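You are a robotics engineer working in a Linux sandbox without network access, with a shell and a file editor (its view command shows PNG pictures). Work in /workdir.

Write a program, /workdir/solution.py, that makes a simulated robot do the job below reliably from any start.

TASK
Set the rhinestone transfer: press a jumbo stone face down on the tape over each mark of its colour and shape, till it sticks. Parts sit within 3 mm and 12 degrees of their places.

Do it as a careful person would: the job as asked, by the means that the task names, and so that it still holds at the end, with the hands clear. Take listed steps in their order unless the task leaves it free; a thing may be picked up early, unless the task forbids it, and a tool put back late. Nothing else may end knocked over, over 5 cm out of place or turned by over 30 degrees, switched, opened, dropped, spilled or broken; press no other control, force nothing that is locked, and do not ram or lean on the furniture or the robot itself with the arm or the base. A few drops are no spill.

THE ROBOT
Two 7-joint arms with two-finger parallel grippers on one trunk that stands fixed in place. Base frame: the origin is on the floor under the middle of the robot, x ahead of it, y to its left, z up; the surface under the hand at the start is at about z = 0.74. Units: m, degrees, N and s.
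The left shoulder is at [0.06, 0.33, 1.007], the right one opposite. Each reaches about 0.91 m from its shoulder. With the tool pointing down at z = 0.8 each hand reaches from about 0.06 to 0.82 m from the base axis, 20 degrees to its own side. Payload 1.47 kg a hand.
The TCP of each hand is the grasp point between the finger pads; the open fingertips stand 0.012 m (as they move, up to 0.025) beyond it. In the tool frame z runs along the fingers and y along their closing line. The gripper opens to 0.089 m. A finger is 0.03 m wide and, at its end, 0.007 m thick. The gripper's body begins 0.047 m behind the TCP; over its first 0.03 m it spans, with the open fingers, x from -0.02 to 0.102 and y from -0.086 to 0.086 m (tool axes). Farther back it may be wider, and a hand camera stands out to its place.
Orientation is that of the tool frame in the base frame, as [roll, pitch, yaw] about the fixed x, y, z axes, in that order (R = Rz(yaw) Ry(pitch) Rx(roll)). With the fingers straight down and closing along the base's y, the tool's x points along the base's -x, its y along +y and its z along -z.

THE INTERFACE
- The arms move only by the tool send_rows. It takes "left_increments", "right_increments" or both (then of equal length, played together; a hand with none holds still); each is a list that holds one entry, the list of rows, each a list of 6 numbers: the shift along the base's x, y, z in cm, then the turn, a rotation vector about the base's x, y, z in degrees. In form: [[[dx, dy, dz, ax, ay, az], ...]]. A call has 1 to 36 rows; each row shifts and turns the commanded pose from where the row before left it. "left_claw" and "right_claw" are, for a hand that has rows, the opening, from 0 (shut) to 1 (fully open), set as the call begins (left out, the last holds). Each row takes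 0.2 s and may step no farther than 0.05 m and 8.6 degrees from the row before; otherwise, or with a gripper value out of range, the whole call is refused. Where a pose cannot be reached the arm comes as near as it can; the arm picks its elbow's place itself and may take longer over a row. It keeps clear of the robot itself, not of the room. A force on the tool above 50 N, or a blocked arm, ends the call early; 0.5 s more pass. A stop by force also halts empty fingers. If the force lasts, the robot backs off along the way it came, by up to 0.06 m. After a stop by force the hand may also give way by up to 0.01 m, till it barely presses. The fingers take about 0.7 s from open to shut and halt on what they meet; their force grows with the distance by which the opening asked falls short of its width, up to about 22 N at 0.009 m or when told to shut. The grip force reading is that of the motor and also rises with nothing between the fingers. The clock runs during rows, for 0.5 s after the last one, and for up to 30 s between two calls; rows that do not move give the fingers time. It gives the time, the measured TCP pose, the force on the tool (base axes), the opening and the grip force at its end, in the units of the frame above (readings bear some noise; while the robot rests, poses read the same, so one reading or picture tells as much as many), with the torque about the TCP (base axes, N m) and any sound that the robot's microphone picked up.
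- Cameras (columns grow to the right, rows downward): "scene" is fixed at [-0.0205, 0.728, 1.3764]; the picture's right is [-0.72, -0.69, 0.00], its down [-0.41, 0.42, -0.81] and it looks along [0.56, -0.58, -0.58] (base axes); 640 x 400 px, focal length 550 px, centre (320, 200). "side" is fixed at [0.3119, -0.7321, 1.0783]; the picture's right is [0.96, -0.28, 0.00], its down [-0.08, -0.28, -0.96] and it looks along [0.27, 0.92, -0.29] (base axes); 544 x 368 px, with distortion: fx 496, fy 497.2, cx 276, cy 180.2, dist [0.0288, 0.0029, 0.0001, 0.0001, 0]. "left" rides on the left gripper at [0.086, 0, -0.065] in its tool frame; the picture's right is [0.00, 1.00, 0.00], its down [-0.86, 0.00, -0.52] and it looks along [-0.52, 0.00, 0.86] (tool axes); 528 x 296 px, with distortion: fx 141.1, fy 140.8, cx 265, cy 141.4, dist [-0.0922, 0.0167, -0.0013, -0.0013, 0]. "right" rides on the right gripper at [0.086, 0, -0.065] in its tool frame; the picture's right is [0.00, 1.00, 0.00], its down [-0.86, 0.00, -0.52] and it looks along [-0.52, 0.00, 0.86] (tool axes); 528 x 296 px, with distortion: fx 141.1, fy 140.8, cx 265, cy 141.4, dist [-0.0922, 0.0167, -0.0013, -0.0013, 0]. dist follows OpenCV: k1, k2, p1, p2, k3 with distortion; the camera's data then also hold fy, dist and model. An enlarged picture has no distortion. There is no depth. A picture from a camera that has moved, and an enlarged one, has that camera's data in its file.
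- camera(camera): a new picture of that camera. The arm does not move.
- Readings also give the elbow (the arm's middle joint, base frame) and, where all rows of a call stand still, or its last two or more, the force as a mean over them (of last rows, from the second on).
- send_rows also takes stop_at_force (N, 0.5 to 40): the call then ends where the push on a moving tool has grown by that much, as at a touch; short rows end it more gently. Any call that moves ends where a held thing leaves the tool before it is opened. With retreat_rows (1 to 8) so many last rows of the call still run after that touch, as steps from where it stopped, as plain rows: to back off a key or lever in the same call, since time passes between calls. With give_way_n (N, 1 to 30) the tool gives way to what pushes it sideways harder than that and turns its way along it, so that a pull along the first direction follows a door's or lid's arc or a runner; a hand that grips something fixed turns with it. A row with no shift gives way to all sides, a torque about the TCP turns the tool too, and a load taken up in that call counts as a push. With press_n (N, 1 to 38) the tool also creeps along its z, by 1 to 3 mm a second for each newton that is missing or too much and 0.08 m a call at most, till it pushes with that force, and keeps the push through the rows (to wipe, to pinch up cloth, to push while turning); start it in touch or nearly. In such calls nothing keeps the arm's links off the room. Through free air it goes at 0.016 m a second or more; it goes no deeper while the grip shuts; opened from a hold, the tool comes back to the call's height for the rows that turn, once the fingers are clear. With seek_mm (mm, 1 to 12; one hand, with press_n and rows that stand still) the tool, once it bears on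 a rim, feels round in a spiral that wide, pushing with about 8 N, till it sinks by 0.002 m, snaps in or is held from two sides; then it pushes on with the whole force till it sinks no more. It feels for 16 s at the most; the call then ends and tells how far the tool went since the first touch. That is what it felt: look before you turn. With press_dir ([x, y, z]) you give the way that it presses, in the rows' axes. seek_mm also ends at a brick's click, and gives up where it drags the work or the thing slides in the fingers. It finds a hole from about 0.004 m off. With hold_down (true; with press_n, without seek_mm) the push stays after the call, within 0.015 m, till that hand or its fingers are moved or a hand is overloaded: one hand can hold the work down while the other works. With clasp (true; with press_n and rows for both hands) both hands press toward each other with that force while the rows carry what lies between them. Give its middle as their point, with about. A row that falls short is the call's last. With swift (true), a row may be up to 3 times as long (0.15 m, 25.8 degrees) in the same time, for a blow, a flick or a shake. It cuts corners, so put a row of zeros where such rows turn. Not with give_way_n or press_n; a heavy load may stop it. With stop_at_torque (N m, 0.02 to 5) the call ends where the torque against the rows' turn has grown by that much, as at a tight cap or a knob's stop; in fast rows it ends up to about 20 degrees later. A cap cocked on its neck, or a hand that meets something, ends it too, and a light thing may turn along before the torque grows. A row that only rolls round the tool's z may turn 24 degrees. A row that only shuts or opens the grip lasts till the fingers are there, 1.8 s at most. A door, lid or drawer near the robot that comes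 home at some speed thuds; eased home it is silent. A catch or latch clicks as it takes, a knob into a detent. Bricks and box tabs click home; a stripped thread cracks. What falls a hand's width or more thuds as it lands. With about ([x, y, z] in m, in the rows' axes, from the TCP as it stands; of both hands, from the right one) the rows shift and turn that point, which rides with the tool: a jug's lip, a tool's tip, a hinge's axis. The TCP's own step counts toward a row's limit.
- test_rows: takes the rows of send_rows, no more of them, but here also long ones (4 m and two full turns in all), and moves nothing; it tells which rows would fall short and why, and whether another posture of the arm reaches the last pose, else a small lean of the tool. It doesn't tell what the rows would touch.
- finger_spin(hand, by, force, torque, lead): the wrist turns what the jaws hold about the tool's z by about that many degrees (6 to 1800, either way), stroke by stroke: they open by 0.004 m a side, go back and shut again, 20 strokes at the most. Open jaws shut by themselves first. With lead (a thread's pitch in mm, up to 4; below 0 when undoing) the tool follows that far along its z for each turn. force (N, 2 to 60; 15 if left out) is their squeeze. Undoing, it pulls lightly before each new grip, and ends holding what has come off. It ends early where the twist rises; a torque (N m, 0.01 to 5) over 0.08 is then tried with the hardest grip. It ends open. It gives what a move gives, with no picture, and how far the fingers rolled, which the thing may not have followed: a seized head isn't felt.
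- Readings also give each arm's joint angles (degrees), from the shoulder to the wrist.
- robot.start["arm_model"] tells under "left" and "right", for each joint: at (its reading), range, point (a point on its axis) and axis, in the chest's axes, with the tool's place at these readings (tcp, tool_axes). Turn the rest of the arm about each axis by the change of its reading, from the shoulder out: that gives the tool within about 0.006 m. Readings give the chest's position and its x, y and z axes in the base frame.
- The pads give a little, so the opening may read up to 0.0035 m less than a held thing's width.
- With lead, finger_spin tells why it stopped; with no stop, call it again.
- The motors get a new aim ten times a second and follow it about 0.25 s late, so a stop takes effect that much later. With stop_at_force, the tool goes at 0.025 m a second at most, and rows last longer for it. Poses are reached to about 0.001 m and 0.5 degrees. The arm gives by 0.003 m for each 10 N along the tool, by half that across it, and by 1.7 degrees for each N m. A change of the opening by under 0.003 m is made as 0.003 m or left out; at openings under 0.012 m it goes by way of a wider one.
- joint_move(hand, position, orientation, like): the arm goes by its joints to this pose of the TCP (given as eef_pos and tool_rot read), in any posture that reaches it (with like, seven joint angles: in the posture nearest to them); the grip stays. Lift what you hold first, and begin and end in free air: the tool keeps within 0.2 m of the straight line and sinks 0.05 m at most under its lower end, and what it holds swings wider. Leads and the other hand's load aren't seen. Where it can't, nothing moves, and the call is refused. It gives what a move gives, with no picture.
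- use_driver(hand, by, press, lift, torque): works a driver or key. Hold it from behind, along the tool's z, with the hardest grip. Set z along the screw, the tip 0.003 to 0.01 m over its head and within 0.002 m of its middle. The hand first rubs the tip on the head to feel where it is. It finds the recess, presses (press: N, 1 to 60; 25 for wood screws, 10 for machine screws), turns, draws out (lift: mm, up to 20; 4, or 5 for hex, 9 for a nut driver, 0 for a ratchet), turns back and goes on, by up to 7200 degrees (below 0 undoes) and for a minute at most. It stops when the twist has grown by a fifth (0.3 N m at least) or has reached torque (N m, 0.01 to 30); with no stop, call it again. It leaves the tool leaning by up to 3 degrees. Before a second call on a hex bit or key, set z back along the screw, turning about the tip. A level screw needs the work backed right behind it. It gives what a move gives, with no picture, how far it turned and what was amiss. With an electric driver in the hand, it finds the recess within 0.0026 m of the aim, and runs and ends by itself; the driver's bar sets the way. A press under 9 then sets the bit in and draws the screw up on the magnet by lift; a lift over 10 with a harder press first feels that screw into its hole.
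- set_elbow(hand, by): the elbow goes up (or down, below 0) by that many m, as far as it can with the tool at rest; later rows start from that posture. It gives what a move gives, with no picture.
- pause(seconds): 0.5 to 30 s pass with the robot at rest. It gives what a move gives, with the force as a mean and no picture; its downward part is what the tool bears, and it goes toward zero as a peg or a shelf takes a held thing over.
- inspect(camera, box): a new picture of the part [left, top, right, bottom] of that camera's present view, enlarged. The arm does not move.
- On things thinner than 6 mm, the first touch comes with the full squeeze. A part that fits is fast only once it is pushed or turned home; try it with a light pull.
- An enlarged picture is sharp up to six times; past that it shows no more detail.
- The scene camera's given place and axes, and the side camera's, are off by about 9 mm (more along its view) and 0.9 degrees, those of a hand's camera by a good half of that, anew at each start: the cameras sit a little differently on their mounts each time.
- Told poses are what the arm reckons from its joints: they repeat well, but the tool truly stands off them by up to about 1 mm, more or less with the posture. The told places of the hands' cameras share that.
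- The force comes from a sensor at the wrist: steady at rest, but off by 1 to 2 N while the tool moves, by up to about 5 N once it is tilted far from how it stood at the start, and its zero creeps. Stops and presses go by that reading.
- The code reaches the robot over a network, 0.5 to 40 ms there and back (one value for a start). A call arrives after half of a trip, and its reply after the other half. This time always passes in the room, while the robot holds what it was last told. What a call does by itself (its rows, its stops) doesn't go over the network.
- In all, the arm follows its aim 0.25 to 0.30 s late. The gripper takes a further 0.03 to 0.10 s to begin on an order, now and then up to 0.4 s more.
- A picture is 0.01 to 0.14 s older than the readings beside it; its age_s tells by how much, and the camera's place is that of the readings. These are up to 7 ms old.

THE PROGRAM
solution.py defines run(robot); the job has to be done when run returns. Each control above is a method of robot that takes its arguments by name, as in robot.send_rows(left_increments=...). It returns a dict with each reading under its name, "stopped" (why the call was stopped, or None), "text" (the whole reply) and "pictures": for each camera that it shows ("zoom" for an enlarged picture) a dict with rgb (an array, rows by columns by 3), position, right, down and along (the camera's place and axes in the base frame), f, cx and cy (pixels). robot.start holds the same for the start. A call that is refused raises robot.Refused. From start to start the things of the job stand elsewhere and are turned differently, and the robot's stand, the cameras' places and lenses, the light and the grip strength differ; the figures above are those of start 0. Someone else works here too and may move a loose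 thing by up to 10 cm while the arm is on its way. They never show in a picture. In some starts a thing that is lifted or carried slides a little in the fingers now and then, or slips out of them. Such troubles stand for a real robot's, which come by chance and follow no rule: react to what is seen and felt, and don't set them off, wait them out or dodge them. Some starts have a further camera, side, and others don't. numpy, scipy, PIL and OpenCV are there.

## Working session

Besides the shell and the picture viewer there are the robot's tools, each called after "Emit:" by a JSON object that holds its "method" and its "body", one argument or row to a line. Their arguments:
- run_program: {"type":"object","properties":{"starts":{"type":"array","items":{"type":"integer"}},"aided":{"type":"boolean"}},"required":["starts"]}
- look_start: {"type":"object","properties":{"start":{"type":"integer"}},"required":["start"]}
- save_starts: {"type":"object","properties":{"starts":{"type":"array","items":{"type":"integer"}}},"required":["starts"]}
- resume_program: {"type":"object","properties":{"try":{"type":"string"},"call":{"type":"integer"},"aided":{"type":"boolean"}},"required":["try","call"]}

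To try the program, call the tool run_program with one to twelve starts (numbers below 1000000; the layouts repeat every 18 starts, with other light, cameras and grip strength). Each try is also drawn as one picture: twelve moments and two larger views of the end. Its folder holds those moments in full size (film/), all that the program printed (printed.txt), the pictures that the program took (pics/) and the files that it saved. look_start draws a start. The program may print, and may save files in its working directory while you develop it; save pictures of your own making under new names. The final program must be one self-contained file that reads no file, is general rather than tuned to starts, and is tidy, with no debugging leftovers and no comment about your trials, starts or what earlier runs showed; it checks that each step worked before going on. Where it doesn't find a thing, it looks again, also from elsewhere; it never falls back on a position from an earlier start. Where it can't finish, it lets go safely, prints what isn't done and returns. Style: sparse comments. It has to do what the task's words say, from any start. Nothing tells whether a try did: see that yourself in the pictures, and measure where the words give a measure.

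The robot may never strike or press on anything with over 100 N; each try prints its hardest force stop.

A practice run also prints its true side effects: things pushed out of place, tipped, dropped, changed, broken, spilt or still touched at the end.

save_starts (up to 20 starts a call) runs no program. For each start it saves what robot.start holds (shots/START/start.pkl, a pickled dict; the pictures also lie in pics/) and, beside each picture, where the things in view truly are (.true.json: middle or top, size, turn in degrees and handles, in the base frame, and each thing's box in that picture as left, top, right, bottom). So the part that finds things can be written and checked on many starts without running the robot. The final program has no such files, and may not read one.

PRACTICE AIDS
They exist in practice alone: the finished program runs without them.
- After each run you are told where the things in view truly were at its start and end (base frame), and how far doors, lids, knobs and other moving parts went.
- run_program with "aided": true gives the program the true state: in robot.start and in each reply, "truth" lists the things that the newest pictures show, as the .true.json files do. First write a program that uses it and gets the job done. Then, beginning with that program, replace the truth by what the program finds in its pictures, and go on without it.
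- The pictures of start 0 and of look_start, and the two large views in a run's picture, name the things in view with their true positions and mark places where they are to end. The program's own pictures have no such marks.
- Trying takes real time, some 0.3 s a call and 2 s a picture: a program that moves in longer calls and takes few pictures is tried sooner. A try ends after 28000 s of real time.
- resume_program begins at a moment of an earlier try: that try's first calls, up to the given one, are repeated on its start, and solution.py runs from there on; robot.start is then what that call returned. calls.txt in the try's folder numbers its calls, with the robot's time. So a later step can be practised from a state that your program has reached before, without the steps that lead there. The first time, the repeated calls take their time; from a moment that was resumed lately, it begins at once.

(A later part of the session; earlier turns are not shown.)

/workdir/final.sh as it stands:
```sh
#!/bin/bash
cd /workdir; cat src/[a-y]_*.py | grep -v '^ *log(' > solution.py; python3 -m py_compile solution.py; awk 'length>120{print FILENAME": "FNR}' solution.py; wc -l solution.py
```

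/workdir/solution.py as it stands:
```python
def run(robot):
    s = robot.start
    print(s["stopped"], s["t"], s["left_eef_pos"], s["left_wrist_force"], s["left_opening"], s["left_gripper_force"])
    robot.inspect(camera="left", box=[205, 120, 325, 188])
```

```bash
cd /workdir; ./final.sh; cp solution.py bak/solution_v4_candidate.py; md5sum solution.py; sed -n 1,560p solution.py
```

```text
1359 solution.py
6a3861ecef9c815fa1d999771526f6ec  solution.py
"""Sets the rhinestone transfer: a stone of the right colour and shape on every mark of the sheet."""
from dataclasses import dataclass, field, replace

import cv2
import numpy as np
from scipy import ndimage, optimize
from scipy.spatial.transform import Rotation

# The parts (m). Hues are bearings of (red, blue) against green, in the order of the instruction card.
TABLE_Z, BOARD_Z = 0.74, 0.752
SHEET_SIZE, FRAME = np.array([0.226, 0.186]), 0.007
STONE_R, STONE_H, GIRDLE_H, DROP_HALF = 0.010, 0.009, 0.0044, np.array([0.014, 0.009])
LOOSE_Z, SET_Z = TABLE_Z + STONE_H, BOARD_Z + STONE_H
HUES = {"blue": 110, "orange": -40, "green": -145, "purple": 55}
SHAPES = ("round", "drop")
MOST_OFF, MOST_TURNED = 0.003, 12

# The gripper and how it is used (m, degrees, N).
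TIP, FINGER_HALF, FINGER_THICK, FULL_OPENING = 0.025, 0.015, 0.0075, 0.0887
LOOK_OPENING, WIDE_SLACK, NARROW_SLACK = 0.03, 0.01, 0.0045
BITE, RELEASE_GAP = 0.0055, 0.0012
CARRY_Z, LOOK_Z, HIGH_Z = 0.785, 0.83, 1.0
SLIGHT_LEAN, HEEL_LEAN, MOST_LEAN = 5, 6, 50
TURN_FROM, TURN_TO = -52, 26
TOUCH, PRESS = 1.6, 4
DOWN = Rotation.from_euler("y", 180, degrees=True)


class Trouble(Exception):
    """A step did not work out."""


def unit(degrees):
    a = np.radians(degrees)
    return np.stack([np.cos(a), np.sin(a)], -1)


def turn(points, degrees):
    c, s = unit(degrees)
    return np.asarray(points) @ np.array([[c, s], [-s, c]])


def bearing(v):
    return np.degrees(np.arctan2(v[1], v[0]))


def wrap(degrees):
    return (degrees + 180) % 360 - 180


def at(xy, z):
    xy = np.asarray(xy, float)
    return np.concatenate([xy, np.broadcast_to(z, xy.shape[:-1])[..., None]], -1)


def norm(v):
    return np.linalg.norm(v, axis=-1)


# ---------------------------------------------------------------- pictures

class View:
    """A hand camera's picture; `fix` (turn, shift in camera axes) corrects the camera's told place."""

    def __init__(self, picture, tool, opening, fix, cast):
        self.picture, self.tool, self.opening = picture, tool, opening
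        self.image = np.log(picture["rgb"].astype(np.float32) + 12) - np.float32(cast)
        self.mount(fix)

    def mount(self, fix):
        p = self.picture
        told = Rotation.from_matrix(np.array([p["right"], p["down"], p["along"]]).T)
        self.axes = (told * Rotation.from_rotvec(fix[:3])).as_matrix()
        self.eye = p["position"] + told.apply(fix[3:])

    def pixels(self, points):
        p = self.picture
        q = (points - self.eye) @ self.axes
        depth = np.maximum(q[..., 2], 1e-3)
        x, y = np.clip(q[..., 0] / depth, -9, 9), np.clip(q[..., 1] / depth, -9, 9)
        if "dist" in p:
            k1, k2, p1, p2, k3 = p["dist"]
            r2 = x * x + y * y
            s = 1 + r2 * (k1 + r2 * (k2 + r2 * k3))
            x, y = x * s + 2 * p1 * x * y + p2 * (r2 + 2 * x * x), y * s + p1 * (r2 + 2 * y * y) + 2 * p2 * x * y
        return np.stack([p["f"] * x + p["cx"], p.get("fy", p["f"]) * y + p["cy"]], -1)

    def onto(self, ray, z):
        """Where rays, given in camera axes, meet the level z."""
        d = ray @ self.axes.T
        return self.eye[:2] + d[..., :2] * ((z - self.eye[2]) / d[..., 2:])

    def middle(self, z):
        p = self.picture
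        rows, columns = self.image.shape[:2]
        return self.onto(np.array([columns / 2 - p["cx"], rows / 2 - p["cy"], p["f"]]), z)

    def hidden(self, points):
        """True where the camera's own gripper may cover a point."""
        origin, axes = self.tool
        eye, d = (self.eye - origin) @ axes, (points - self.eye) @ axes
        hit = eye + d * ((eye[0] - 0.021) / np.maximum(-d[..., :1], 1e-6))
        aside, height = np.abs(hit[..., 1]) - self.opening / 2, hit[..., 2]
        fingers = aside < np.interp(height, [-0.04, -0.022, 0.016], [0.045, 0.018, 0.009])
        return (height < -0.04) | (fingers & (height < 0.023 - 0.13 * self.opening))

    def sample(self, points):
        """Log colours at an array of points, and which of them lie in the picture."""
        uv = self.pixels(points).astype(np.float32) - 0.5
        rows, columns = self.image.shape[:2]
        inside = (uv[..., 0] > 0) & (uv[..., 0] < columns - 1) & (uv[..., 1] > 0) & (uv[..., 1] < rows - 1)
        return cv2.remap(self.image, uv[..., 0], uv[..., 1], cv2.INTER_LINEAR, None, cv2.BORDER_REPLICATE), inside

    def plan(self, grid, z):
        """The picture as seen from straight above on the level z, and where it is valid."""
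        points = at(grid.xy, z)
        colours, inside = self.sample(points)
        return colours, inside & ~self.hidden(points)


class Grid:
    """A level raster; rows run along its x, columns along its y."""

    def __init__(self, centre, half, step, yaw=0.0):
        self.centre, self.step, self.yaw = np.array(centre, float), step, yaw
        self.middle = np.round(np.broadcast_to(half, 2) / step).astype(int)
        self.xy = self.place(np.moveaxis(np.indices(2 * self.middle + 1), 0, -1))

    def place(self, index):
        return self.centre + turn((np.asarray(index) - self.middle) * self.step, self.yaw)

    def read(self, layer, xy):
        index = (turn(xy - self.centre, -self.yaw) / self.step + self.middle).astype(np.float32)
        flat = index.reshape(-1, index.shape[-2], 2)
        values = cv2.remap(layer, flat[..., 1], flat[..., 0], cv2.INTER_LINEAR, None, cv2.BORDER_REPLICATE)
        return values.reshape(index.shape[:-1] + layer.shape[2:])


def peak(score):
    return np.unravel_index(np.argmax(score), score.shape)


def chroma(colours):
    """Red and blue against green."""
    return colours[..., ::2] - colours[..., 1:2]


# ---------------------------------------------------------------- the board

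def spot_sheet(view, size):
    """The light sheet in its dark frame: place and yaw (up to a half turn), or None."""
    grid = Grid((0.55, 0), (0.45, 0.6), 0.0015)
    colours, valid = view.plan(grid, BOARD_Z)
    grey = colours.max(-1)
    for limit in np.percentile(grey[valid], 70) - np.array([0.7, 0.5, 0.9, 0.35]):
        light = ((grey > limit) & valid).astype(np.uint8)
        for outline in cv2.findContours(light, cv2.RETR_LIST, cv2.CHAIN_APPROX_SIMPLE)[0]:
            centre, sides, angle = cv2.minAreaRect(outline[..., ::-1].copy())
            if norm(np.sort(sides)[::-1] * grid.step - size) < 0.025:
                pose = fit_sheet(view, [*grid.place(centre), angle + 90 * (sides[1] > sides[0])], size, 0.012, 0.005)
                if pose is not None:
                    return pose
    return None


def sheet_outline(size):
    """Points along the sheet's edges in its own axes, and their outward normals."""
    along = np.linspace(-0.46, 0.46, 24)[:, None]
    normals = np.round(unit(np.array([0, 90, 180, 270])))
    points = [(n / 2 + along * n[::-1]) * size for n in normals]
    return np.concatenate(points), np.repeat(normals, len(along), 0)


def trace_sheet(view, pose, size, reach):
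    """Rays to the sheet's edge where it shows within `reach`, their normals, and the normals of all places tried."""
    points, normals = sheet_outline(size)
    offsets = np.arange(-reach - 0.003, reach + 0.003, 0.0002)
    line = at(pose[:2] + turn(points[:, None] + normals[:, None] * offsets[:, None], pose[2]), BOARD_Z)
    colours, inside = view.sample(line)
    usable = (inside & ~view.hidden(line)).all(1)
    grey = np.exp(colours).mean(-1)
    fall = -ndimage.gaussian_filter1d(grey, 3, axis=1, order=1)
    contrast = np.pad(grey[:, :-25] / grey[:, 25:], ((0, 0), (12, 13)))
    each, k = np.arange(len(line)), np.argmax(fall * (contrast > 1.6), 1)
    found = usable & (contrast[each, k] > 1.6)
    rays = (line[each, k] - view.eye) @ view.axes
    return rays[found], normals[found], normals[usable]


def edge_errors(view, rays, normals, pose, size):
    local = turn(view.onto(rays, BOARD_Z) - pose[:2], -pose[2])
    return (local * normals).sum(1) - np.abs(normals) @ size / 2


def fit_sheet(view, pose, size, reach, tolerance=0.0015):
    """The sheet's pose refined on one picture, as far as its edges are in view; None if they are not there."""
    pose = start = np.array(pose, float)
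    for span in (reach, 2 * tolerance):
        rays, normals, tried = trace_sheet(view, pose, size, span)
        in_view = np.abs(tried).sum(0) >= 8
        used = np.abs(normals) @ in_view > 0
        rays, normals = rays[used], normals[used]
        pose = optimize.least_squares(
            lambda p: np.r_[edge_errors(view, rays, normals, p, size), (p - start) * [0.05, 0.05, 2e-4]] * 1e3,
            pose, loss="soft_l1", f_scale=0.5, x_scale=[1e-3, 1e-3, 0.5]).x
    support = np.abs(normals[np.abs(edge_errors(view, rays, normals, pose, size)) < tolerance]).sum(0)
    return pose if support.sum() > 20 and (support >= 0.5 * np.abs(tried).sum(0))[in_view].all() else None


def adjust(views, pose, size):
    """The camera's correction, the sheet's pose and size that fit these views, and the worst view's misfit."""
    spread = np.array([0.01] * 3 + [0.005] * 3 + [1, 1, 100, 0.005, 0.005])
    start = guess = np.r_[np.zeros(6), pose, size]

    def errors(p):
        for view in views:
            view.mount(p[:6])
        return [edge_errors(view, *trace[:2], p[6:9], p[9:]) * 1e3 for view, trace in zip(views, traces)]

    for reach in (0.02, 0.005, 0.002):
        traces = [trace_sheet(view, guess[6:9], guess[9:], reach) for view in views]
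        guess = optimize.least_squares(lambda p: np.r_[np.concatenate(errors(p)), (p - start) / spread], guess,
                                       loss="cauchy", f_scale=reach * 150, x_scale=np.minimum(spread, 0.01)).x
        misfit = max(np.percentile(np.abs(e), 70) if len(e) > 15 else np.inf for e in errors(guess))
    return guess[:6], guess[6:9], guess[9:], misfit / 1e3


def colour_cast(views, pose, size):
    points, normals = sheet_outline(size)
    border = at(pose[:2] + turn(points - 0.003 * normals, pose[2]), BOARD_Z)[None]
    white = np.median(np.concatenate([colours[inside] for colours, inside in (v.sample(border) for v in views)]), 0)
    return white - white[1]


def past_board(xy, pose):
    """How far outside the board a point lies; below 0 on it."""
    return (np.abs(turn(xy - pose[:2], -pose[2])) - SHEET_SIZE / 2 - FRAME).max(-1)


# ---------------------------------------------------------------- stones and marks

@dataclass(eq=False)
class Spot:
    """A stone (z is the height of its top) or a mark; `kind` is colour and shape, `angle` where a drop points."""
    kind: tuple
    xy: np.ndarray
    angle: float
    z: float = 0.0
    score: float = 0.0
    eye: np.ndarray = None
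    failures: int = 0
    face_up: bool = False

    @property
    def name(self):
        return "%s %s" % self.kind

    @property
    def is_round(self):
        return self.kind[1] == "round"

    @property
    def rim(self):
        return self.xy + turn(outline(self.kind[1])[0], self.angle)

    def pinch(self, yaws):
        """For each yaw of the hand: the point midway between the pads' contacts, and the width there."""
        across = unit(yaws + 90) @ self.rim.T
        return (self.rim[across.argmin(-1)] + self.rim[across.argmax(-1)]) / 2, np.ptp(across, axis=-1)

    def on_level(self, z):
        """The same sighting, taken to lie on another level."""
        stretch = (z - self.eye[2]) / (self.z - self.eye[2])
        return replace(self, xy=self.eye[:2] + (self.xy - self.eye[:2]) * stretch, z=z)

    def into(self, frame):
        """In the axes of a frame given as x, y, yaw."""
        return replace(self, xy=turn(self.xy - frame[:2], -frame[2]), angle=self.angle - frame[2])

    def out_of(self, frame):
        return replace(self, xy=frame[:2] + turn(self.xy, frame[2]), angle=self.angle + frame[2])


def outline(shape):
    """Points round a stone's girdle and their outward normals."""
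    t = np.radians(np.linspace(0, 360, 32, endpoint=False) + 5.6)
    if shape == "round":
        points = STONE_R * np.c_[np.cos(t), np.sin(t)]
    else:
        t = t + 0.35 * np.sin(t)
        points = np.c_[np.cos(t), np.sin(t) * np.sin(t / 2) / 0.77] * DROP_HALF
    normals = turn(np.roll(points, -1, 0) - np.roll(points, 1, 0), -90)
    return points, normals / norm(normals)[:, None]


def unlike(a, b):
    """Colour distance that makes little of shadows."""
    d = a - b
    return np.sqrt((chroma(d) ** 2).sum(-1) + (0.5 * d.mean(-1)) ** 2)


def colour_name(tint):
    name = min(HUES, key=lambda n: abs(wrap(bearing(tint) - HUES[n])))
    return name if norm(tint) > 0.12 and abs(wrap(bearing(tint) - HUES[name])) < 35 else None


def back_edge(band):
    """How well an outline parts a plain back from the ring round it."""
    inner, outer = band(0.6, -0.0011), band(0.6, 0.0011)
    back = inner.mean(-2, keepdims=True)
    return (np.sqrt(unlike(outer, inner) + 0.05) - 0.22 - 0.7 * unlike(inner, back)).mean(-1)


def girdle_edge(band):
    """How well an outline parts a stone's colour from what it lies on."""
    inner, outer = chroma(band(1, -0.0014)), chroma(band(1, 0.002))
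    tint = inner.mean(-2, keepdims=True)
    step = ((inner - outer) * tint).sum(-1) / (norm(tint) + 0.01)
    return (step / (abs(step) + 0.3)).mean(-1)


def mark_edge(band):
    """How well an outline parts a mark's dark border from the tape."""
    inner, outer = band(1.15, -0.0008), band(1.15, 0.0011)
    step = outer.min(-1) - inner.min(-1)
    return (step / (abs(step) + 0.2)).mean(-1)


def match(grid, smooth, xy, shape, measure, reach):
    """Place, angle and score of the outline near xy that does best by this measure."""
    points, normals = outline(shape)
    angle, step, swing = 0.0, 0.0007, 15.0
    shifts, turns = round(reach / step), np.arange(24)

    def band(scale, offset):
        probes = np.stack([turn(points * scale + normals * offset, a) for a in angles])
        return grid.read(smooth, probes[:, None] + places[:, None])

    for _ in range(4):
        places = xy + step * (np.indices([2 * shifts + 1] * 2).reshape(2, -1).T - shifts)
        angles = [0.0] if shape == "round" else angle + swing * turns
        score = measure(band)
        a, p = peak(score)
        xy, angle = places[p], angles[a]
        shifts, turns, step, swing = 2, np.arange(-2, 3), step / 2.2, swing / 2.2
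    return xy, angle, float(score.max())


def identify(grid, colours, xy, measure, reach, shapes=SHAPES):
    """The stone or mark near xy, with its shape and colour."""
    smooth = cv2.GaussianBlur(colours, None, 0.0003 / grid.step)
    (xy, angle, score), shape = max(((match(grid, smooth, xy, s, measure, reach), s) for s in shapes),
                                    key=lambda m: m[0][2])
    tints = chroma(grid.read(smooth, xy + turn(outline(shape)[0] * 0.82, angle)))
    tint = tints.mean(0)
    even = np.mean(tints @ tint > 0.25 * tint @ tint) > 0.7
    middle = chroma(grid.read(smooth, xy + turn(outline(shape)[0] * 0.3, angle))).mean(0)
    return Spot((colour_name(tint) if even else None, shape), xy, angle, score=score,
                face_up=middle @ tint > 0.5 * tint @ tint + 0.05)


def study(view, xy, z, measure=back_edge, reach=0.002, shapes=SHAPES):
    grid = Grid(xy, 0.019 + reach, 0.00025)
    below_top = STONE_H - GIRDLE_H / 2 if measure is girdle_edge else 0
    spot = identify(grid, view.plan(grid, z - below_top)[0], xy, measure, reach, shapes)
    return replace(spot, z=z, eye=view.eye + [0, 0, below_top])


def margin(valid, grid):
    return ndimage.distance_transform_edt(np.pad(valid, 1))[1:-1, 1:-1] * grid.step


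def find_face_down(view, grid, z):
    """Face-down stones near the level z: a plain grey back ringed by the stone's colour."""
    colours, valid = view.plan(grid, z)
    smooth = cv2.GaussianBlur(colours, None, 0.0006 / grid.step)
    core = cv2.GaussianBlur(colours, None, 0.0016 / grid.step)
    rows, columns = np.nonzero((norm(chroma(core)) < 0.2) & (margin(valid, grid) > 0.0095))

    def around(radius, count):
        steps = np.round(unit(np.arange(count) * 360 / count) * radius / grid.step).astype(int)
        return smooth[rows + steps[:, :1], columns + steps[:, 1:]]

    ring, middle = around(0.008, 12), core[rows, columns]
    score = (np.sort(np.minimum(unlike(ring, middle), 0.6), 0)[1:7].mean(0) - unlike(around(0.0035, 6), middle).mean(0)
             - 0.5 * norm(chroma(middle))) * (norm(chroma(ring.mean(0) - middle)) > 0.06)
    stones, places = [], grid.xy[rows, columns]
    while len(score) and score.max() > 0.15:
        xy = places[np.argmax(score)]
        score[norm(places - xy) < 0.012] = 0
        stones.append(study(view, xy, z))
    return [s for s in stones if s.score > 0.3 and not s.face_up]


def find_face_up(view, grid, z):
    """Blots of colour near the level z. Where no back is found, they are stones that lie face up or aslant."""
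    colours, valid = view.plan(grid, z - STONE_H / 2)
    core, around = (cv2.GaussianBlur(chroma(colours), None, width / grid.step) for width in (0.004, 0.014))
    score = ((core - around) * core).sum(-1) / (norm(core) + 0.01) * (margin(valid, grid) > 0.011)
    peaks = (score > 0.12) & (score == ndimage.maximum_filter(score, round(0.016 / grid.step)))
    stones = [study(view, xy, z, girdle_edge, 0.003) for xy in grid.xy[peaks]]
    return [replace(s, face_up=True) for s in stones if s.score > 0.3]


def apart(spot, others, distance):
    return all(norm(spot.xy - other.xy) > distance for other in others)


def merge(sightings):
    """One stone for each cluster of sightings: its height is where their rays meet, its score their number."""
    clusters = []
    for s in sorted(sightings, key=lambda s: -s.score):
        home = next((c for c in clusters if norm(c[0].xy - s.xy) < 0.011), None)
        if home is None:
            clusters.append([s])
        else:
            home.append(s)
    stones = []
    for cluster in clusters:
        kinds = [s.kind for s in cluster if s.kind[0]]
        if not kinds:
            continue
        kind = max(kinds, key=kinds.count)
        levels = cluster[0].z + np.arange(-0.008, 0.016, 0.00025)
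        scatter = [np.var([s.on_level(z).xy for s in cluster], axis=0).sum() for z in levels]
        z = levels[np.argmin(scatter + 1e-3 * (levels - cluster[0].z) ** 2)]
        z = next((level for level in (LOOSE_Z, SET_Z) if abs(z - level) < 0.002), z)
        if LOOSE_Z - 0.005 < z < SET_Z + 0.007:
            angle = bearing(sum(unit(s.angle) * s.score for s in cluster if s.kind[1] == kind[1]))
            xy = np.median([s.on_level(z).xy for s in cluster], 0)
            stones.append(Spot(kind, xy, angle, z, len(cluster), face_up=cluster[0].face_up))
    return stones


def find_marks(sights):
    """The sheet's marks in its own axes, from pairs of a view and the sheet's pose."""
    grid = Grid((0, 0), SHEET_SIZE / 2, 0.0004)
    plans = [view.plan(Grid(pose[:2], SHEET_SIZE / 2, grid.step, pose[2]), BOARD_Z) for view, pose in sights]
    weights = [valid[..., None] * np.exp(4 * norm(chroma(c)) - 2 * c.mean(-1))[..., None] for c, valid in plans]
    colours = sum(w * c for w, (c, _) in zip(weights, plans)) / (sum(weights) + 1e-20)
    tinted = cv2.GaussianBlur(np.minimum(norm(chroma(colours)), 0.15), None, 0.005 / grid.step)
    marks = []
    while tinted.max() > 0.08:
        xy = grid.place(peak(tinted))
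        marks.append(identify(grid, colours, xy, mark_edge, 0.005))
        tinted[norm(grid.xy - (marks[-1].xy + xy) / 2) < 0.017] = 0
    return [m for m in marks if m.score > 0.42 and m.kind[0]]


# ---------------------------------------------------------------- room for the hand

YAWS = np.arange(0, 360, 4.0)
AHEADS = np.linspace(-0.008, 0.008, 9)
# Outer points of the fingers, the knuckles, the body and, last, the camera: in tool axes from the fingertips.
HAND = np.array([(x, side * y, z) for x, y, z in (
    (0.015, 0.024, 0), (-0.015, 0.024, 0), (0.015, 0.032, -0.045), (-0.015, 0.032, -0.045), (0, 0.068, -0.08),
    (0.02, 0.052, -0.07), (-0.02, 0.052, -0.07), (0.035, 0.05, -0.14), (-0.035, 0.05, -0.14), (-0.068, 0.02, -0.11),
    (0.05, 0.025, -0.22), (0, 0.055, -0.22), (-0.05, 0.025, -0.22), (0.06, 0.01, -0.13), (0.117, 0.02, -0.11),
    (0.105, 0.02, -0.072)) for side in (1, -1)])


def squeeze(value, comfortable, scale):
    """A cost that sets in below a comfortable value."""
    return (np.maximum(comfortable - value, 0) / scale) ** 2


def finger_room(points, spot, yaws, aheads, slack):
    """Gap from the fingers round a stone to the points, for each yaw and each place of it along the pads."""
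    middles, widths = spot.pinch(yaws)
    near = points[norm(points - spot.xy) < 0.05] - middles[:, None]
    swept = slack / 2 + FINGER_THICK
    along = np.abs(np.einsum("ypk,yk->yp", near, unit(yaws))[:, None] + aheads[:, None]) - FINGER_HALF
    across = np.abs(np.einsum("ypk,yk->yp", near, unit(yaws + 90))) - widths[:, None] / 2
    across = np.abs(across - swept / 2)[:, None] - swept / 2
    gap = np.hypot(np.maximum(along, 0), np.maximum(across, 0)) + np.minimum(np.maximum(along, across), 0)
    return gap.min(-1, initial=0.02)


def rims(spots):
    return np.concatenate([np.zeros((0, 2))] + [s.rim for s in spots])


def askew(spot, yaws):
    """Degrees by which the pads miss a drop's long axis."""
    return np.abs(wrap(2 * (yaws - spot.angle))) / 2 * (not spot.is_round)


def setting_order(marks):
    """Colour by colour, the longest row first, and so that the fingers keep the most room."""
    def row(a, b):
        return [m for m in marks if m.kind == a.kind and abs((m.xy - a.xy) @ unit(bearing(b.xy - a.xy) + 90)) < 0.002]

    def room(mark):
        others = rims(m for m in left if m is not mark)
        return finger_room(others, mark, YAWS[askew(mark, YAWS) < 20], AHEADS, NARROW_SLACK).max()

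    def later(mark):
        stem = max((row(a, b) for a in marks for b in marks if a.kind == b.kind == mark.kind), key=len)
        return list(HUES).index(mark.kind[0]), mark not in stem

    stage = {mark: later(mark) for mark in marks}
    left, order = list(marks), []
    while left:
        order.insert(0, max(left, key=lambda m: (stage[m], room(m))))
        left.remove(order[0])
    return order


class Table:
    """Where the table is bare, and where wide things are: low ones, and cards that hide all behind them."""

    def __init__(self, views, board):
        self.grid = Grid((0.55, 0), (0.45, 0.7), 0.003)
        plans = (view.plan(self.grid, TABLE_Z) for view in views)
        self.wood = np.median(np.concatenate([chroma(c[valid]) for c, valid in plans]), 0)
        bare, seen = self.votes(views, self.grid, TABLE_Z)
        covered = ndimage.median_filter(bare <= seen / 2, 3) & (past_board(self.grid.xy, board) > 0.01)
        self.free = ndimage.distance_transform_edt(~covered) * self.grid.step
        span = round(0.14 / self.grid.step) | 1
        solid = ndimage.median_filter(covered, 9, mode="nearest")
        cores = ndimage.uniform_filter(np.float32(solid), span, mode="nearest") > 0.96
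        wide = ndimage.grey_closing(ndimage.maximum_filter(cores, span) & solid, 13)
        hiding = np.minimum.accumulate(wide[::-1])[::-1] & ~wide.all(0)
        cards = wide & ndimage.maximum_filter(hiding, 13)
        self.in_wide, self.in_cards = (
            np.float32(ndimage.distance_transform_edt(m) - ndimage.distance_transform_edt(~m)) * self.grid.step
            for m in (wide, cards))

    def is_wood(self, colours):
        along, across = np.moveaxis(turn(chroma(colours), -bearing(self.wood)) / norm(self.wood), -1, 0)
        return (along > 0.6) & (along < 2.2) & (np.abs(across) < 0.2 + 0.15 * along)

    def votes(self, views, grid, z):
        plans = [view.plan(grid, z) for view in views]
        return sum(valid & self.is_wood(c) for c, valid in plans), sum(valid.astype(int) for _, valid in plans)

    def clutter(self, views, stone, rim=np.inf):
        """Points of whatever lies round a stone on the table, as far as they are within `rim` of bare wood."""
        grid = Grid(stone.xy, 0.05, 0.001)
        bare, seen = self.votes(views, grid, stone.z)
        covered = ndimage.binary_opening((bare == 0) & (seen > 0), iterations=2)
        points = grid.xy[covered & (ndimage.distance_transform_edt(bare == 0) * grid.step < rim)]
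        return points[norm(points[:, None] - (stone.xy + 0.5 * (stone.rim - stone.xy))).min(1, initial=1) > 0.0095]

    def bears(self, views, stone):
        """Whether bare wood shows close round a stone."""
        grid = Grid(stone.xy, 0.015, 0.001)
        bare = self.votes(views, grid, stone.z - GIRDLE_H)[0] > 0
        return bare[np.abs(norm(grid.xy - stone.xy) - 0.0135) < 0.001].mean() > 0.25

    def on_wide_thing(self, xy):
        return self.grid.read(self.in_wide, xy[None])[0] > 0

    def overhang(self, poses):
        """How far the hand reaches into a wide thing. A card's front slopes back, but its sides are upright."""
        corners = np.array([pose.corners for pose in poses])
        xy, height = corners[..., :2], corners[..., 2] - TABLE_Z
        low = np.minimum(self.grid.read(self.in_wide, xy), 0.04 - height)
        return np.maximum(self.grid.read(self.in_cards, xy - height[..., None] * [0.45, 0]), low).max(1)
```

```bash
cd /workdir; sed -n 560,790p solution.py
```

```text
# ---------------------------------------------------------------- the arms

@dataclass
class Pose:
    """`tip` lies between the fingertips. At yaw 0 the camera is on the robot's side; `lean` tips the fingers."""
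    tip: np.ndarray
    yaw: float
    lean: np.ndarray = field(default_factory=lambda: np.zeros(2))

    @property
    def rotation(self):
        lean = Rotation.from_rotvec([self.lean[1], -self.lean[0], 0], degrees=True)
        return lean * Rotation.from_euler("z", self.yaw, degrees=True) * DOWN

    @property
    def tcp(self):
        return self.tip - self.rotation.apply([0, 0, TIP])

    @property
    def frame(self):
        return np.array([*self.tip[:2], self.yaw])

    @property
    def corners(self):
        return self.tip + self.rotation.apply(HAND)

    def depth(self, ahead):
        """How far under a stone's back the tip may go, and how much of the stone's side the pads then cover."""
        rise = ahead * np.sin(np.radians(self.lean @ unit(self.yaw)))
        heel = FINGER_HALF * np.sin(np.radians(norm(self.lean)))
        depth = np.minimum(BITE + rise, STONE_H - 0.001 - heel)
        return depth, depth - rise

    def at_height(self, z):
        return replace(self, tip=at(self.tip[:2], z))

    def at_least(self, z):
        return self.at_height(max(z, self.tip[2]))

    def toward(self, other, t):
        return Pose(self.tip + t * (other.tip - self.tip), self.yaw + t * (other.yaw - self.yaw),
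                    self.lean + t * (other.lean - self.lean))


class Arm:
    def __init__(self, robot, hand):
        self.robot, self.hand, self.reading = robot, hand, robot.start
        self.side = 1 if hand == "left" else -1
        model = robot.start["arm_model"][hand]
        joints = np.array(model["point"])
        self.shoulder = joints[0] + robot.start["chest position"]
        self.span = norm(joints[3] - joints[0]) + norm(joints[4] - joints[3]) - 0.014
        self.wrist_back = (model["tcp"] - joints[5]) @ np.array(model["tool_axes"])[2] + TIP
        self.wrist_aside = np.sqrt(norm(model["tcp"] - joints[5]) ** 2 - (self.wrist_back - TIP) ** 2)
        self.lens, self.start_tool = robot.start["pictures"][hand], self.tool
        self.fix, self.cast, self.sheet_size = np.zeros(6), np.zeros(3), SHEET_SIZE
        self.aim = self.pose

    @property
    def tool(self):
        axes = Rotation.from_euler("xyz", self.reading[self.hand + "_tool_rot"], degrees=True).as_matrix()
        return np.array(self.reading[self.hand + "_eef_pos"]), axes

    @property
    def pose(self):
        origin, axes = self.tool
        z = axes[:, 2]
        lean = unit(bearing(z)) * np.degrees(np.arctan2(norm(z[:2]), -z[2]))
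        forward = -(Pose(origin, 0, -lean).rotation * DOWN.inv()).apply(axes[:, 0])
        return Pose(origin + TIP * z, self.unwound(bearing(forward), origin, 180 + self.joints[6]), lean)

    @property
    def joints(self):
        return self.reading[self.hand + "_joint angles"]

    @property
    def opening(self):
        return self.reading[self.hand + "_opening"]

    @property
    def push(self):
        return self.reading[self.hand + "_wrist_force"][2]

    def outward(self, xy):
        return bearing(xy[:2] - self.shoulder[:2])

    def unwound(self, yaw, xy, around=180):
        """The yaw, give or take full turns, that lies within the wrist's range there."""
        middle = self.outward(xy) + self.side * around
        return middle + wrap(yaw - middle)

    def swing(self, yaw, xy):
        """The wrist's turn from its stop, 0 to 360 degrees."""
        return self.side * (yaw - self.outward(xy)) % 360

    def posed(self, tip, yaw, along_pads=False):
        """A pose that leans no more than the reach asks for: outward, or only in the plane of the pads."""
        way = unit(self.outward(tip))
        if along_pads:
            way = unit(yaw) * np.copysign(1, unit(yaw) @ way)
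        cos, sin = unit(np.arange(MOST_LEAN + 2)).T
        z = at(sin[:, None] * way, -cos)
        wrist = tip - self.wrist_back * z - self.shoulder
        reached = np.hypot((wrist * z).sum(1), norm(np.cross(wrist, z)) - self.wrist_aside) <= self.span
        lean = reached.argmax() if reached.any() else MOST_LEAN + 1
        return Pose(np.array(tip, float), self.unwound(yaw, tip), way * lean)

    def heel_on(self, stone, yaw):
        """A pose so tipped that the shut fingertips bear on this stone's middle and on no other stone."""
        pose = self.posed(at(stone.xy, CARRY_Z), yaw)
        pose.lean += HEEL_LEAN * unit(yaw) * np.copysign(1, unit(yaw) @ unit(self.outward(stone.xy)))
        along, across = np.clip(turn(pose.lean, -yaw) / 2, -1, 1) * [FINGER_HALF - 0.002, FINGER_THICK - 0.003]
        return replace(pose, tip=at(stone.xy, stone.z) + pose.rotation.apply([-along, across, 0]))

    def on_corner(self, xy, yaw, lean):
        """A pose tipped along the pads, with their lower corners on the table on both sides of xy."""
        pose = Pose(np.zeros(3), self.unwound(yaw, xy), lean * unit(yaw))
        return replace(pose, tip=at(xy, TABLE_Z) - pose.rotation.apply([np.copysign(FINGER_HALF, lean), 0, 0]))

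    def plain(self, xy, z, swing=25):
        return self.posed(at(xy, z), self.outward(np.array(xy)) + self.side * swing)

    def lean_for(self, xy):
        return norm(self.plain(xy, CARRY_Z).lean)

    def send(self, rows, opening=None, **options):
        options[self.hand + "_increments"] = [np.asarray(rows, float).tolist()]
        if opening is not None:
            options[self.hand + "_claw"] = min(1.0, opening / FULL_OPENING)
        self.reading = self.robot.send_rows(**options)
        return self.reading["stopped"]

    def rows(self, poses, step):
        rows, before = [], self.aim
        for pose in poses:
            swing = abs(pose.yaw - before.yaw) + norm(pose.lean - before.lean)
            count = int(max(norm(pose.tcp - before.tcp) / step, swing / 8)) + 1
            path = [before.toward(pose, k / count) for k in range(count + 1)]
            rows += [np.r_[(b.tcp - a.tcp) * 100, (b.rotation * a.rotation.inv()).as_rotvec(degrees=True)]
                     for a, b in zip(path, path[1:])]
            before = pose
        return rows

    def move(self, *poses, opening=None, step=0.035, wait=1):
        rows = self.rows(poses, step) + [np.zeros(6)] * wait
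        for k in range(0, len(rows), 36):
            if self.send(rows[k:k + 36], opening):
                self.aim = self.pose
                raise Trouble(f"the {self.hand} arm was stopped: {self.reading['stopped']}")
        goal, pose = poses[-1], self.pose
        self.aim = goal.toward(pose, 0.2)
        if norm(pose.tip - goal.tip) > 0.004 or abs(pose.yaw - goal.yaw) > 3:
            self.aim = pose
            raise Trouble(f"the {self.hand} arm did not get to {goal.tip.round(3)}")

    def lift(self, opening=None):
        self.move(self.aim.at_least(CARRY_Z), opening=opening, step=0.012)

    def park(self):
        """Out of the way, with the elbow up, which keeps the joints far from their stops."""
        rest = self.plain((0.38, self.side * 0.45), HIGH_Z)
        try:
            self.move(self.aim.at_least(HIGH_Z - 0.1), rest, opening=FULL_OPENING)
            if abs(self.joints[2]) < 25:
                return
        except Trouble:
            if self.aim.tip[2] < HIGH_Z - 0.15:
                raise
        try:
            self.reading = self.robot.joint_move(
                hand=self.hand, position=rest.tcp.tolist(), like=[-15, -25, 0, 130, 0, 70, -150],
                orientation=rest.rotation.as_euler("xyz", degrees=True).tolist())
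            self.aim = rest
        except self.robot.Refused as refusal:
            print(f"The {self.hand} arm keeps its posture: {refusal}")

    def feel(self, z, step):
        """Sinks to z or till it touches something, and tells whether it did. A touch in free air does not repeat."""
        before = np.inf
        for _ in range(6):
            depth = self.aim.tip[2] - z
            count = int(np.clip(np.ceil(depth / step), 1, 36))
            stopped = self.send([[0, 0, -depth / count * 100, 0, 0, 0]] * count, stop_at_force=TOUCH)
            self.aim = self.aim.at_height(self.pose.tip[2] if stopped else z)
            if not stopped or before - self.aim.tip[2] < 0.0006:
                break
            before = self.aim.tip[2]
        return bool(stopped)

    def sink(self, pose, highest):
        """Down to a pose, or to just above what the fingers touch first; that has to lie below `highest`."""
        self.move(pose.at_height(highest + 0.01), step=0.012)
        if self.feel(pose.tip[2], 0.001):
            if self.aim.tip[2] > highest:
                raise Trouble(f"the {self.hand} fingers met something on the way down")
            self.move(self.aim.at_height(self.aim.tip[2] + 0.0006))

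    def set_fingers(self, opening):
        self.send([np.zeros(6)] * 3, opening)

    def view(self, picture):
        return View(picture, self.tool, self.opening, self.fix, self.cast)

    def whole(self):
        return self.view(self.robot.camera(camera=self.hand)["pictures"][self.hand])

    def zoom(self, box):
        return self.view(self.robot.inspect(camera=self.hand, box=[int(v) for v in box])["pictures"]["zoom"])

    def look(self, xy, z, radius):
        """An enlarged picture of what lies within `radius` of a point, or of several."""
        origin, axes = self.tool
        points = at(xy + radius * unit(np.arange(0, 360, 30))[:, None], z).reshape(-1, 3)
        start_origin, start_axes = self.start_tool
        uv = self.view(self.lens).pixels(start_origin + (points - origin) @ axes @ start_axes.T)
        limit = np.array(self.lens["rgb"].shape[1::-1])
        low = np.clip(uv.min(0), 0, limit - 30)
        return self.zoom([*low, *np.clip(uv.max(0), low + 30, limit)])

    def tiles(self):
        """Four enlarged pictures of what lies under the hand."""
        size = np.tile(self.lens["rgb"].shape[1::-1], 2)
        return [self.zoom(np.array([u, v, u + 0.32, v + 0.32]) * size) for u in (0.2, 0.48) for v in (0, 0.27)]


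# ---------------------------------------------------------------- the job

@dataclass
class Grip:
```

```bash
cd /workdir; cat src/p_job.py | sed -n 1,300p
```

```text
# ---------------------------------------------------------------- the job

@dataclass
class Grip:
    """`ahead` is the stone's place along the pads; a `direct` grip also suits the stone's mark."""
    xy: np.ndarray
    yaw: float
    ahead: float
    slack: float
    room: float
    direct: bool


class Job:
    def __init__(self, robot):
        self.arms = [Arm(robot, hand) for hand in ("left", "right")]
        self.arm = None
        self.board = self.table = None
        self.marks, self.stones, self.failed_grips = [], [], []
        self.placed = {}  # mark: its stone, both in the board's axes
        self.held = None  # in the hand's axes, z from the fingertips
        self.tilt = np.zeros(2)
        self.surveys = 0
        self.unsure = True

    def use(self, arm):
        if self.arm is not None and (self.arm is not arm or abs(arm.joints[2]) > 50):
            self.arm.park()
        self.arm = arm

    def travel(self, goal, opening=None):
        """To a pose at carrying height or above, by a way that keeps the hand off the cards."""
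        arm, start = self.arm, self.arm.aim.at_least(CARRY_Z)

        def overhang(path):
            poses = [p.toward(q, t) for p, q in zip(path, path[1:]) for t in np.linspace(0, 1, 32)]
            return self.table.overhang(poses).max()

        def cost(path):
            return 50 * max(overhang(path) - allowed, 0) + sum(norm(p.tip - q.tip) for p, q in zip(path, path[1:]))

        allowed = max(overhang([start, start]), overhang([goal, goal]), -0.025) + 0.002
        paths = [[start, goal]]
        if overhang(paths[0]) > allowed:
            swings = [arm.side * (p.yaw - arm.outward(p.tip)) for p in (start, goal)]
            for xy in Grid((0.52, arm.side * 0.1), (0.16, 0.24), 0.08).xy.reshape(-1, 2):
                paths.append([start, *(arm.plain(xy, max(start.tip[2], goal.tip[2]), s) for s in swings), goal])
        arm.move(*min(paths, key=cost), opening=opening)

    def withdraw(self):
        """Back from the cards, to where the hand may turn freely."""
        if self.table is not None and self.table.overhang([self.arm.aim])[0] > -0.07:
            self.travel(self.arm.plain(self.free_place(), LOOK_Z))

    # ---- looking

    def find_board(self):
        arm = self.arm
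        places = [(x, y * arm.side) for y in (0, 0.15, -0.12) for x in (0.52, 0.63, 0.42)]
        for xy in ([] if self.board is None else [self.board[:2] - [0.02, 0]]) + places:
            arm.move(arm.aim.at_least(HIGH_Z - 0.1), arm.plain(xy, HIGH_Z))
            pose = spot_sheet(arm.look(np.array(xy) + [0.02, 0], BOARD_Z, 0.22), arm.sheet_size)
            if pose is not None:
                if self.board is not None:
                    pose[2] = self.board[2] + wrap(2 * (pose[2] - self.board[2])) / 2
                self.board = pose
                return
        raise Trouble("the pattern board was not found")

    def track_board(self):
        pose = fit_sheet(self.arm.whole(), self.board, self.arm.sheet_size, 0.006)
        if pose is not None:
            self.board = pose
        return pose is not None

    def calibrate(self, turned):
        """Learns the hand camera's true place and colour cast from the sheet; gives the views of it."""
        arm = self.arm
        for retry in range(4):
            self.find_board()
            views = []
            for ahead, aside, height, swing in ((0, 0.06, 0.17, 30), (0, 0.08, 0.17, 90), (0, -0.08, 0.17, 150),
                                                (0.03, 0, 0.05, 120), (0.03, 0, 0.05, 40)):
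                swing += turned + 10 * retry
                shift = turn((ahead, aside * arm.side), arm.outward(self.board) + arm.side * swing)
                arm.move(arm.plain(self.board[:2] + shift, BOARD_Z + height, swing))
                views.append(arm.look(self.board[:2], BOARD_Z, 0.155))
            fix, pose, size, misfit = adjust(views, self.board, SHEET_SIZE)
            if misfit < 0.002:
                arm.fix, arm.sheet_size, self.board = fix, size, pose
                arm.cast = arm.cast + colour_cast(views, pose, size)
                return [(View(v.picture, v.tool, v.opening, fix, arm.cast), pose) for v in views]
        raise Trouble(f"the {arm.hand} camera could not be calibrated")

    def read_sheet(self):
        """Reads the marks and finds the stones; looks again from other sides if there are more stones than marks."""
        sights = []
        for turned in (0, 20, 40):
            for arm in self.arms:
                self.use(arm)
                sights += self.calibrate(turned)
            self.marks = setting_order(find_marks(sights))
            self.survey()
            wanted, found = [m.kind for m in self.marks], [s.kind for s in self.stones if s.score > 1]
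            if wanted and all(found.count(kind) <= wanted.count(kind) for kind in wanted):
                return
        if not self.marks:
            raise Trouble("no marks show on the sheet")

    def set_stones(self):
        return [stone.out_of(self.board) for stone in self.placed.values()]

    def stones_in(self, views, grid=None, find=find_face_down):
        """The stones that these views show, but for those that are set."""
        sightings = []
        for view in views:
            for s in find(view, grid or Grid(view.middle(LOOSE_Z), 0.28, 0.001), LOOSE_Z):
                raised = s.on_level(SET_Z)
                sightings.append(raised if past_board(raised.xy, self.board) < 0 else s)
        return [s for s in merge(sightings) if apart(s, self.set_stones(), 0.01)]

    def with_face_up(self, stones, views, kinds, grid=None):
        """These stones, and the face-up ones of some kinds. Face-down stones and bare marks are blots too."""
        known = [s for s in stones if s.score > 1] + self.set_stones()
        blots = [s for s in self.stones_in(views, grid, find_face_up)
                 if s.kind in kinds and s.score > 1 and apart(s, known, 0.016) and not self.table.on_wide_thing(s.xy)
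                 and apart(s.into(self.board), [m for m in self.marks if m.kind[0] == s.kind[0]], 0.006)]
        return [s for s in stones if apart(s, blots, 0.016)] + blots

    def survey(self):
        """Maps the table and the loose stones; each survey looks from somewhat other places."""
        views, shift = [], 0.04 * unit(self.surveys * 135) * (self.surveys > 0)
        self.surveys += 1
        for arm in sorted(self.arms, key=lambda a: a is not self.arm):
            self.use(arm)
            far = max(0.63, self.board[0] + 0.05)
            for x, y in ((0.40, 0.42), (far + 0.03, 0.40), (far, 0.10), (0.42, 0.10)):
                arm.move(arm.aim.at_least(HIGH_Z - 0.1), arm.plain(shift + (x, arm.side * y), HIGH_Z, 30),
                         opening=FULL_OPENING)
                views += arm.tiles()
        self.find_board()
        self.table = Table(views, self.board)
        self.stones = [s for s in self.stones_in(views) if not self.table.on_wide_thing(s.xy)]
        self.unsure = False
        return views

    def search(self):
        """A survey that also looks for face-up stones, of those kinds of which there are too few."""
        views = self.survey()
        wanted = [m.kind for m in self.marks if m not in self.placed]
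        found = [s.kind for s in self.stones if s.score > 1]
        short = [kind for kind in wanted if found.count(kind) < wanted.count(kind)]
        if short:
            self.stones = self.with_face_up(self.stones, views, short)

    def vantages(self, stone):
        """Poses on both sides of a stone and ahead of it, all shifted sideways if a card stands near."""
        arm = self.arm
        pose = arm.plain(stone.xy, LOOK_Z, 25 if arm.lean_for(stone.xy) < 20 else 180)
        middle = stone.xy - np.tan(np.radians(pose.lean)) * (LOOK_Z - stone.z)
        side = np.sign((arm.aim.tip[:2] - stone.xy) @ unit(pose.yaw + 90)) or 1
        offsets, shifts = np.array([(-0.005, 0.04 * side), (-0.005, -0.04 * side), (0.03, 0)]), np.arange(-9, 10) / 100
        options = [[arm.posed(at(xy, LOOK_Z), pose.yaw) for xy in middle + turn(offsets + (0, shift), pose.yaw)]
                   for shift in shifts]
        overhangs = np.array([self.table.overhang(poses).max() for poses in options])
        return options[np.argmin(squeeze(-overhangs, 0.02, 0.005) + (shifts / 0.05) ** 2)]

    def examine(self, stone):
        """Looks at a stone from two sides or more; gives the points that the fingers have to keep off."""
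        arm, views, grid = self.arm, [], Grid(stone.xy, 0.06, 0.0007)
        for pose in self.vantages(stone):
            self.travel(pose, LOOK_OPENING)
            views.append(arm.look(stone.xy, stone.z, 0.05))
            near = self.stones_in(views, grid) if len(views) > 1 else []
            if stone.face_up:
                near = self.with_face_up(near, views, [stone.kind], grid)
            seen = min((s for s in near if s.kind == stone.kind), key=lambda s: norm(s.xy - stone.xy), default=None)
            if seen is not None and seen.score > 1:
                break
        if seen is None or norm(seen.xy - stone.xy) > 0.015:
            self.stones.remove(stone)
            raise Trouble(f"the {stone.name} stone is not where it was")
        stone.xy, stone.z, stone.angle, stone.face_up = seen.xy, seen.z, seen.angle, seen.face_up
        if stone.face_up:
            stone.z = LOOSE_Z if self.table.bears(views, stone) else max(stone.z, LOOSE_Z + 0.003)
        if stone.z < LOOSE_Z + 0.002:
            return self.table.clutter(views, stone)
        # In a tray or on the board a stone stands proud of all but other stones; a face-up one is gripped at its foot.
        others = rims([s for s in near if s is not seen] + self.set_stones())
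        return np.r_[others, self.table.clutter(views, stone, 0.007)] if stone.face_up else others

    def sight(self, stone):
        """Measures a stone once more, from just above it; tells whether it shows no back."""
        measure = girdle_edge if stone.face_up else back_edge
        seen = study(self.arm.look(stone.xy, stone.z, 0.03), stone.xy, stone.z, measure, 0.004, stone.kind[1:])
        if seen.score < 0.25 or (seen.face_up and not stone.face_up):
            raise Trouble(f"the {stone.name} stone is not where it was")
        stone.xy, stone.angle = seen.xy, seen.angle
        return seen.face_up

    # ---- planning

    def hand_costs(self, poses):
        swing = np.array([self.arm.swing(pose.yaw, pose.tip) for pose in poses])
        camera = np.array([pose.corners[-2:, 2].min() for pose in poses])
        return (swing / 200 + 1000 * (abs(swing - 180) > 163) + squeeze(camera, SET_Z + 0.02, 0.004)
                + squeeze(-self.table.overhang(poses), 0.015, 0.005))[:, None]

    def setting_costs(self, target, yaws, aheads):
        room = finger_room(rims(self.set_stones()), target, yaws, aheads, NARROW_SLACK)
        poses = [self.arm.posed(at(target.xy, SET_Z - BITE), yaw) for yaw in yaws]
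        return self.hand_costs(poses) + squeeze(room, 0.007, 0.002) + 30 * (room < 0)

    def grip_pose(self, stone, yaw, ahead):
        """Over a stone, at carrying height."""
        tip = at(stone.pinch(yaw)[0] - ahead * unit(yaw), CARRY_Z)
        return self.arm.posed(tip, yaw, along_pads=self.arm.lean_for(stone.xy) > SLIGHT_LEAN)

    def plan_grip(self, stone, clutter, mark):
        """The best grip on a stone: if it can be, one that will also do to set it on the mark."""
        arm = self.arm
        poses = [self.grip_pose(stone, yaw, 0).at_height(stone.z - BITE) for yaw in YAWS]
        leans = np.array([[norm(pose.lean)] for pose in poses])
        bites = np.array([pose.depth(AHEADS)[1] for pose in poses])
        for slack in (WIDE_SLACK, NARROW_SLACK):
            room = finger_room(clutter, stone, YAWS, AHEADS, slack)
            if room.max() > 0.003:
                break
        costs = (self.hand_costs(poses) + squeeze(room, 0.005, 0.002) + 10 * (room < 0) + squeeze(bites, BITE, 0.001)
                 + (AHEADS / 0.007) ** 4 + (leans / 12) ** 2 + 1000 * (leans > MOST_LEAN))
        for grip in self.failed_grips:
            if norm(grip.xy - stone.xy) < 0.005:
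                apart = (wrap(2 * (YAWS - grip.yaw))[:, None] / 40) ** 2 + ((AHEADS - grip.ahead) / 0.01) ** 2
                costs += 30 * np.exp(-apart)
        skew, direct = askew(stone, YAWS)[:, None], False
        if mark is not None:
            target = mark.out_of(self.board)
            setting = self.setting_costs(target, YAWS + (target.angle - stone.angle) * (not stone.is_round), AHEADS)
            both = costs + (setting.min(0) if stone.is_round else setting) + (skew / 14) ** 4
            upright = max(arm.lean_for(stone.xy), arm.lean_for(target.xy)) <= SLIGHT_LEAN
            direct = upright and both.min() < costs.min() + 14
        yaw, ahead = peak(-both if direct else -costs - skew / 30 - 6 * np.sin(np.radians(2 * skew)) ** 2)
        return Grip(stone.xy, YAWS[yaw], AHEADS[ahead], slack, room[yaw, ahead], direct)

    def choose(self, mark):
        """The next stone and the arm for it; a stray stone on the board goes first."""
        def cost(option):
            stone, arm = option
            leans = arm.lean_for(stone.xy), arm.lean_for(mark.out_of(self.board).xy)
            return (norm(stone.xy - arm.shoulder[:2]) + 0.15 * (arm is not self.arm) + 0.03 * sum(leans)
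                    + (max(leans) > SLIGHT_LEAN) + stone.failures + 0.5 * (stone.score < 2) + stone.face_up
                    - 3 * strays(stone))

        def strays(stone):
            return past_board(stone.xy, self.board) < 0 and stone.kind in [m.kind for m in self.marks]

        options = [(s, arm) for s in self.stones for arm in self.arms if (s.kind == mark.kind or strays(s))
                   and s.failures < 3 and arm.side * s.xy[1] > -0.2 and arm.lean_for(s.xy) <= MOST_LEAN]
        return min(options, key=cost, default=None)

    def free_place(self):
        """A bare place near the board that both arms reach."""
        xy = self.table.grid.xy
        room = np.minimum.reduce([self.table.free, past_board(xy, self.board)]
                                 + [norm(xy - s.xy) - STONE_R for s in self.stones])
        farthest = np.maximum(*(norm(xy - arm.shoulder[:2]) for arm in self.arms))
        cost = squeeze(room, 0.055, 0.01) + squeeze(-farthest, -0.62, 0.02) + squeeze(xy[..., 0], 0.33, 0.02)
        return xy[peak(-cost - norm(xy - self.arm.aim.tip[:2]))]

    # ---- handling

    def shut_on(self, stone, width, slack):
        self.arm.set_fingers(0)
        if not 0.014 < self.arm.opening < width + 0.004:
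            self.arm.set_fingers(width + slack)
            raise Trouble(f"the fingers did not get hold of the {stone.name} stone")

    def take(self, stone, grip):
        arm, width = self.arm, stone.pinch(grip.yaw)[1]
        self.travel(self.grip_pose(stone, grip.yaw, grip.ahead).at_least(stone.z + 0.03), width + grip.slack)
        self.sight(stone)
        pose = self.grip_pose(stone, grip.yaw, grip.ahead)
        depth, bite = pose.depth(grip.ahead)
        level, deeper = stone.z - depth, 0.003 * stone.face_up
        arm.sink(pose.at_height(level - 2 * deeper), level + bite - 0.0025 - deeper)
        self.shut_on(stone, width, grip.slack)
        self.stones.remove(stone)
        self.held = replace(stone.into(arm.pose.frame), z=stone.z - arm.pose.tip[2])
        self.tilt = turn(arm.aim.lean, -arm.aim.yaw)
        arm.lift()

    def let_go(self):
        arm, width = self.arm, self.arm.opening
        for _ in range(3):
            if arm.opening < width + NARROW_SLACK / 2:
                arm.set_fingers(width + NARROW_SLACK)
        stone, self.held = self.held.out_of(arm.pose.frame), None
        return stone
```

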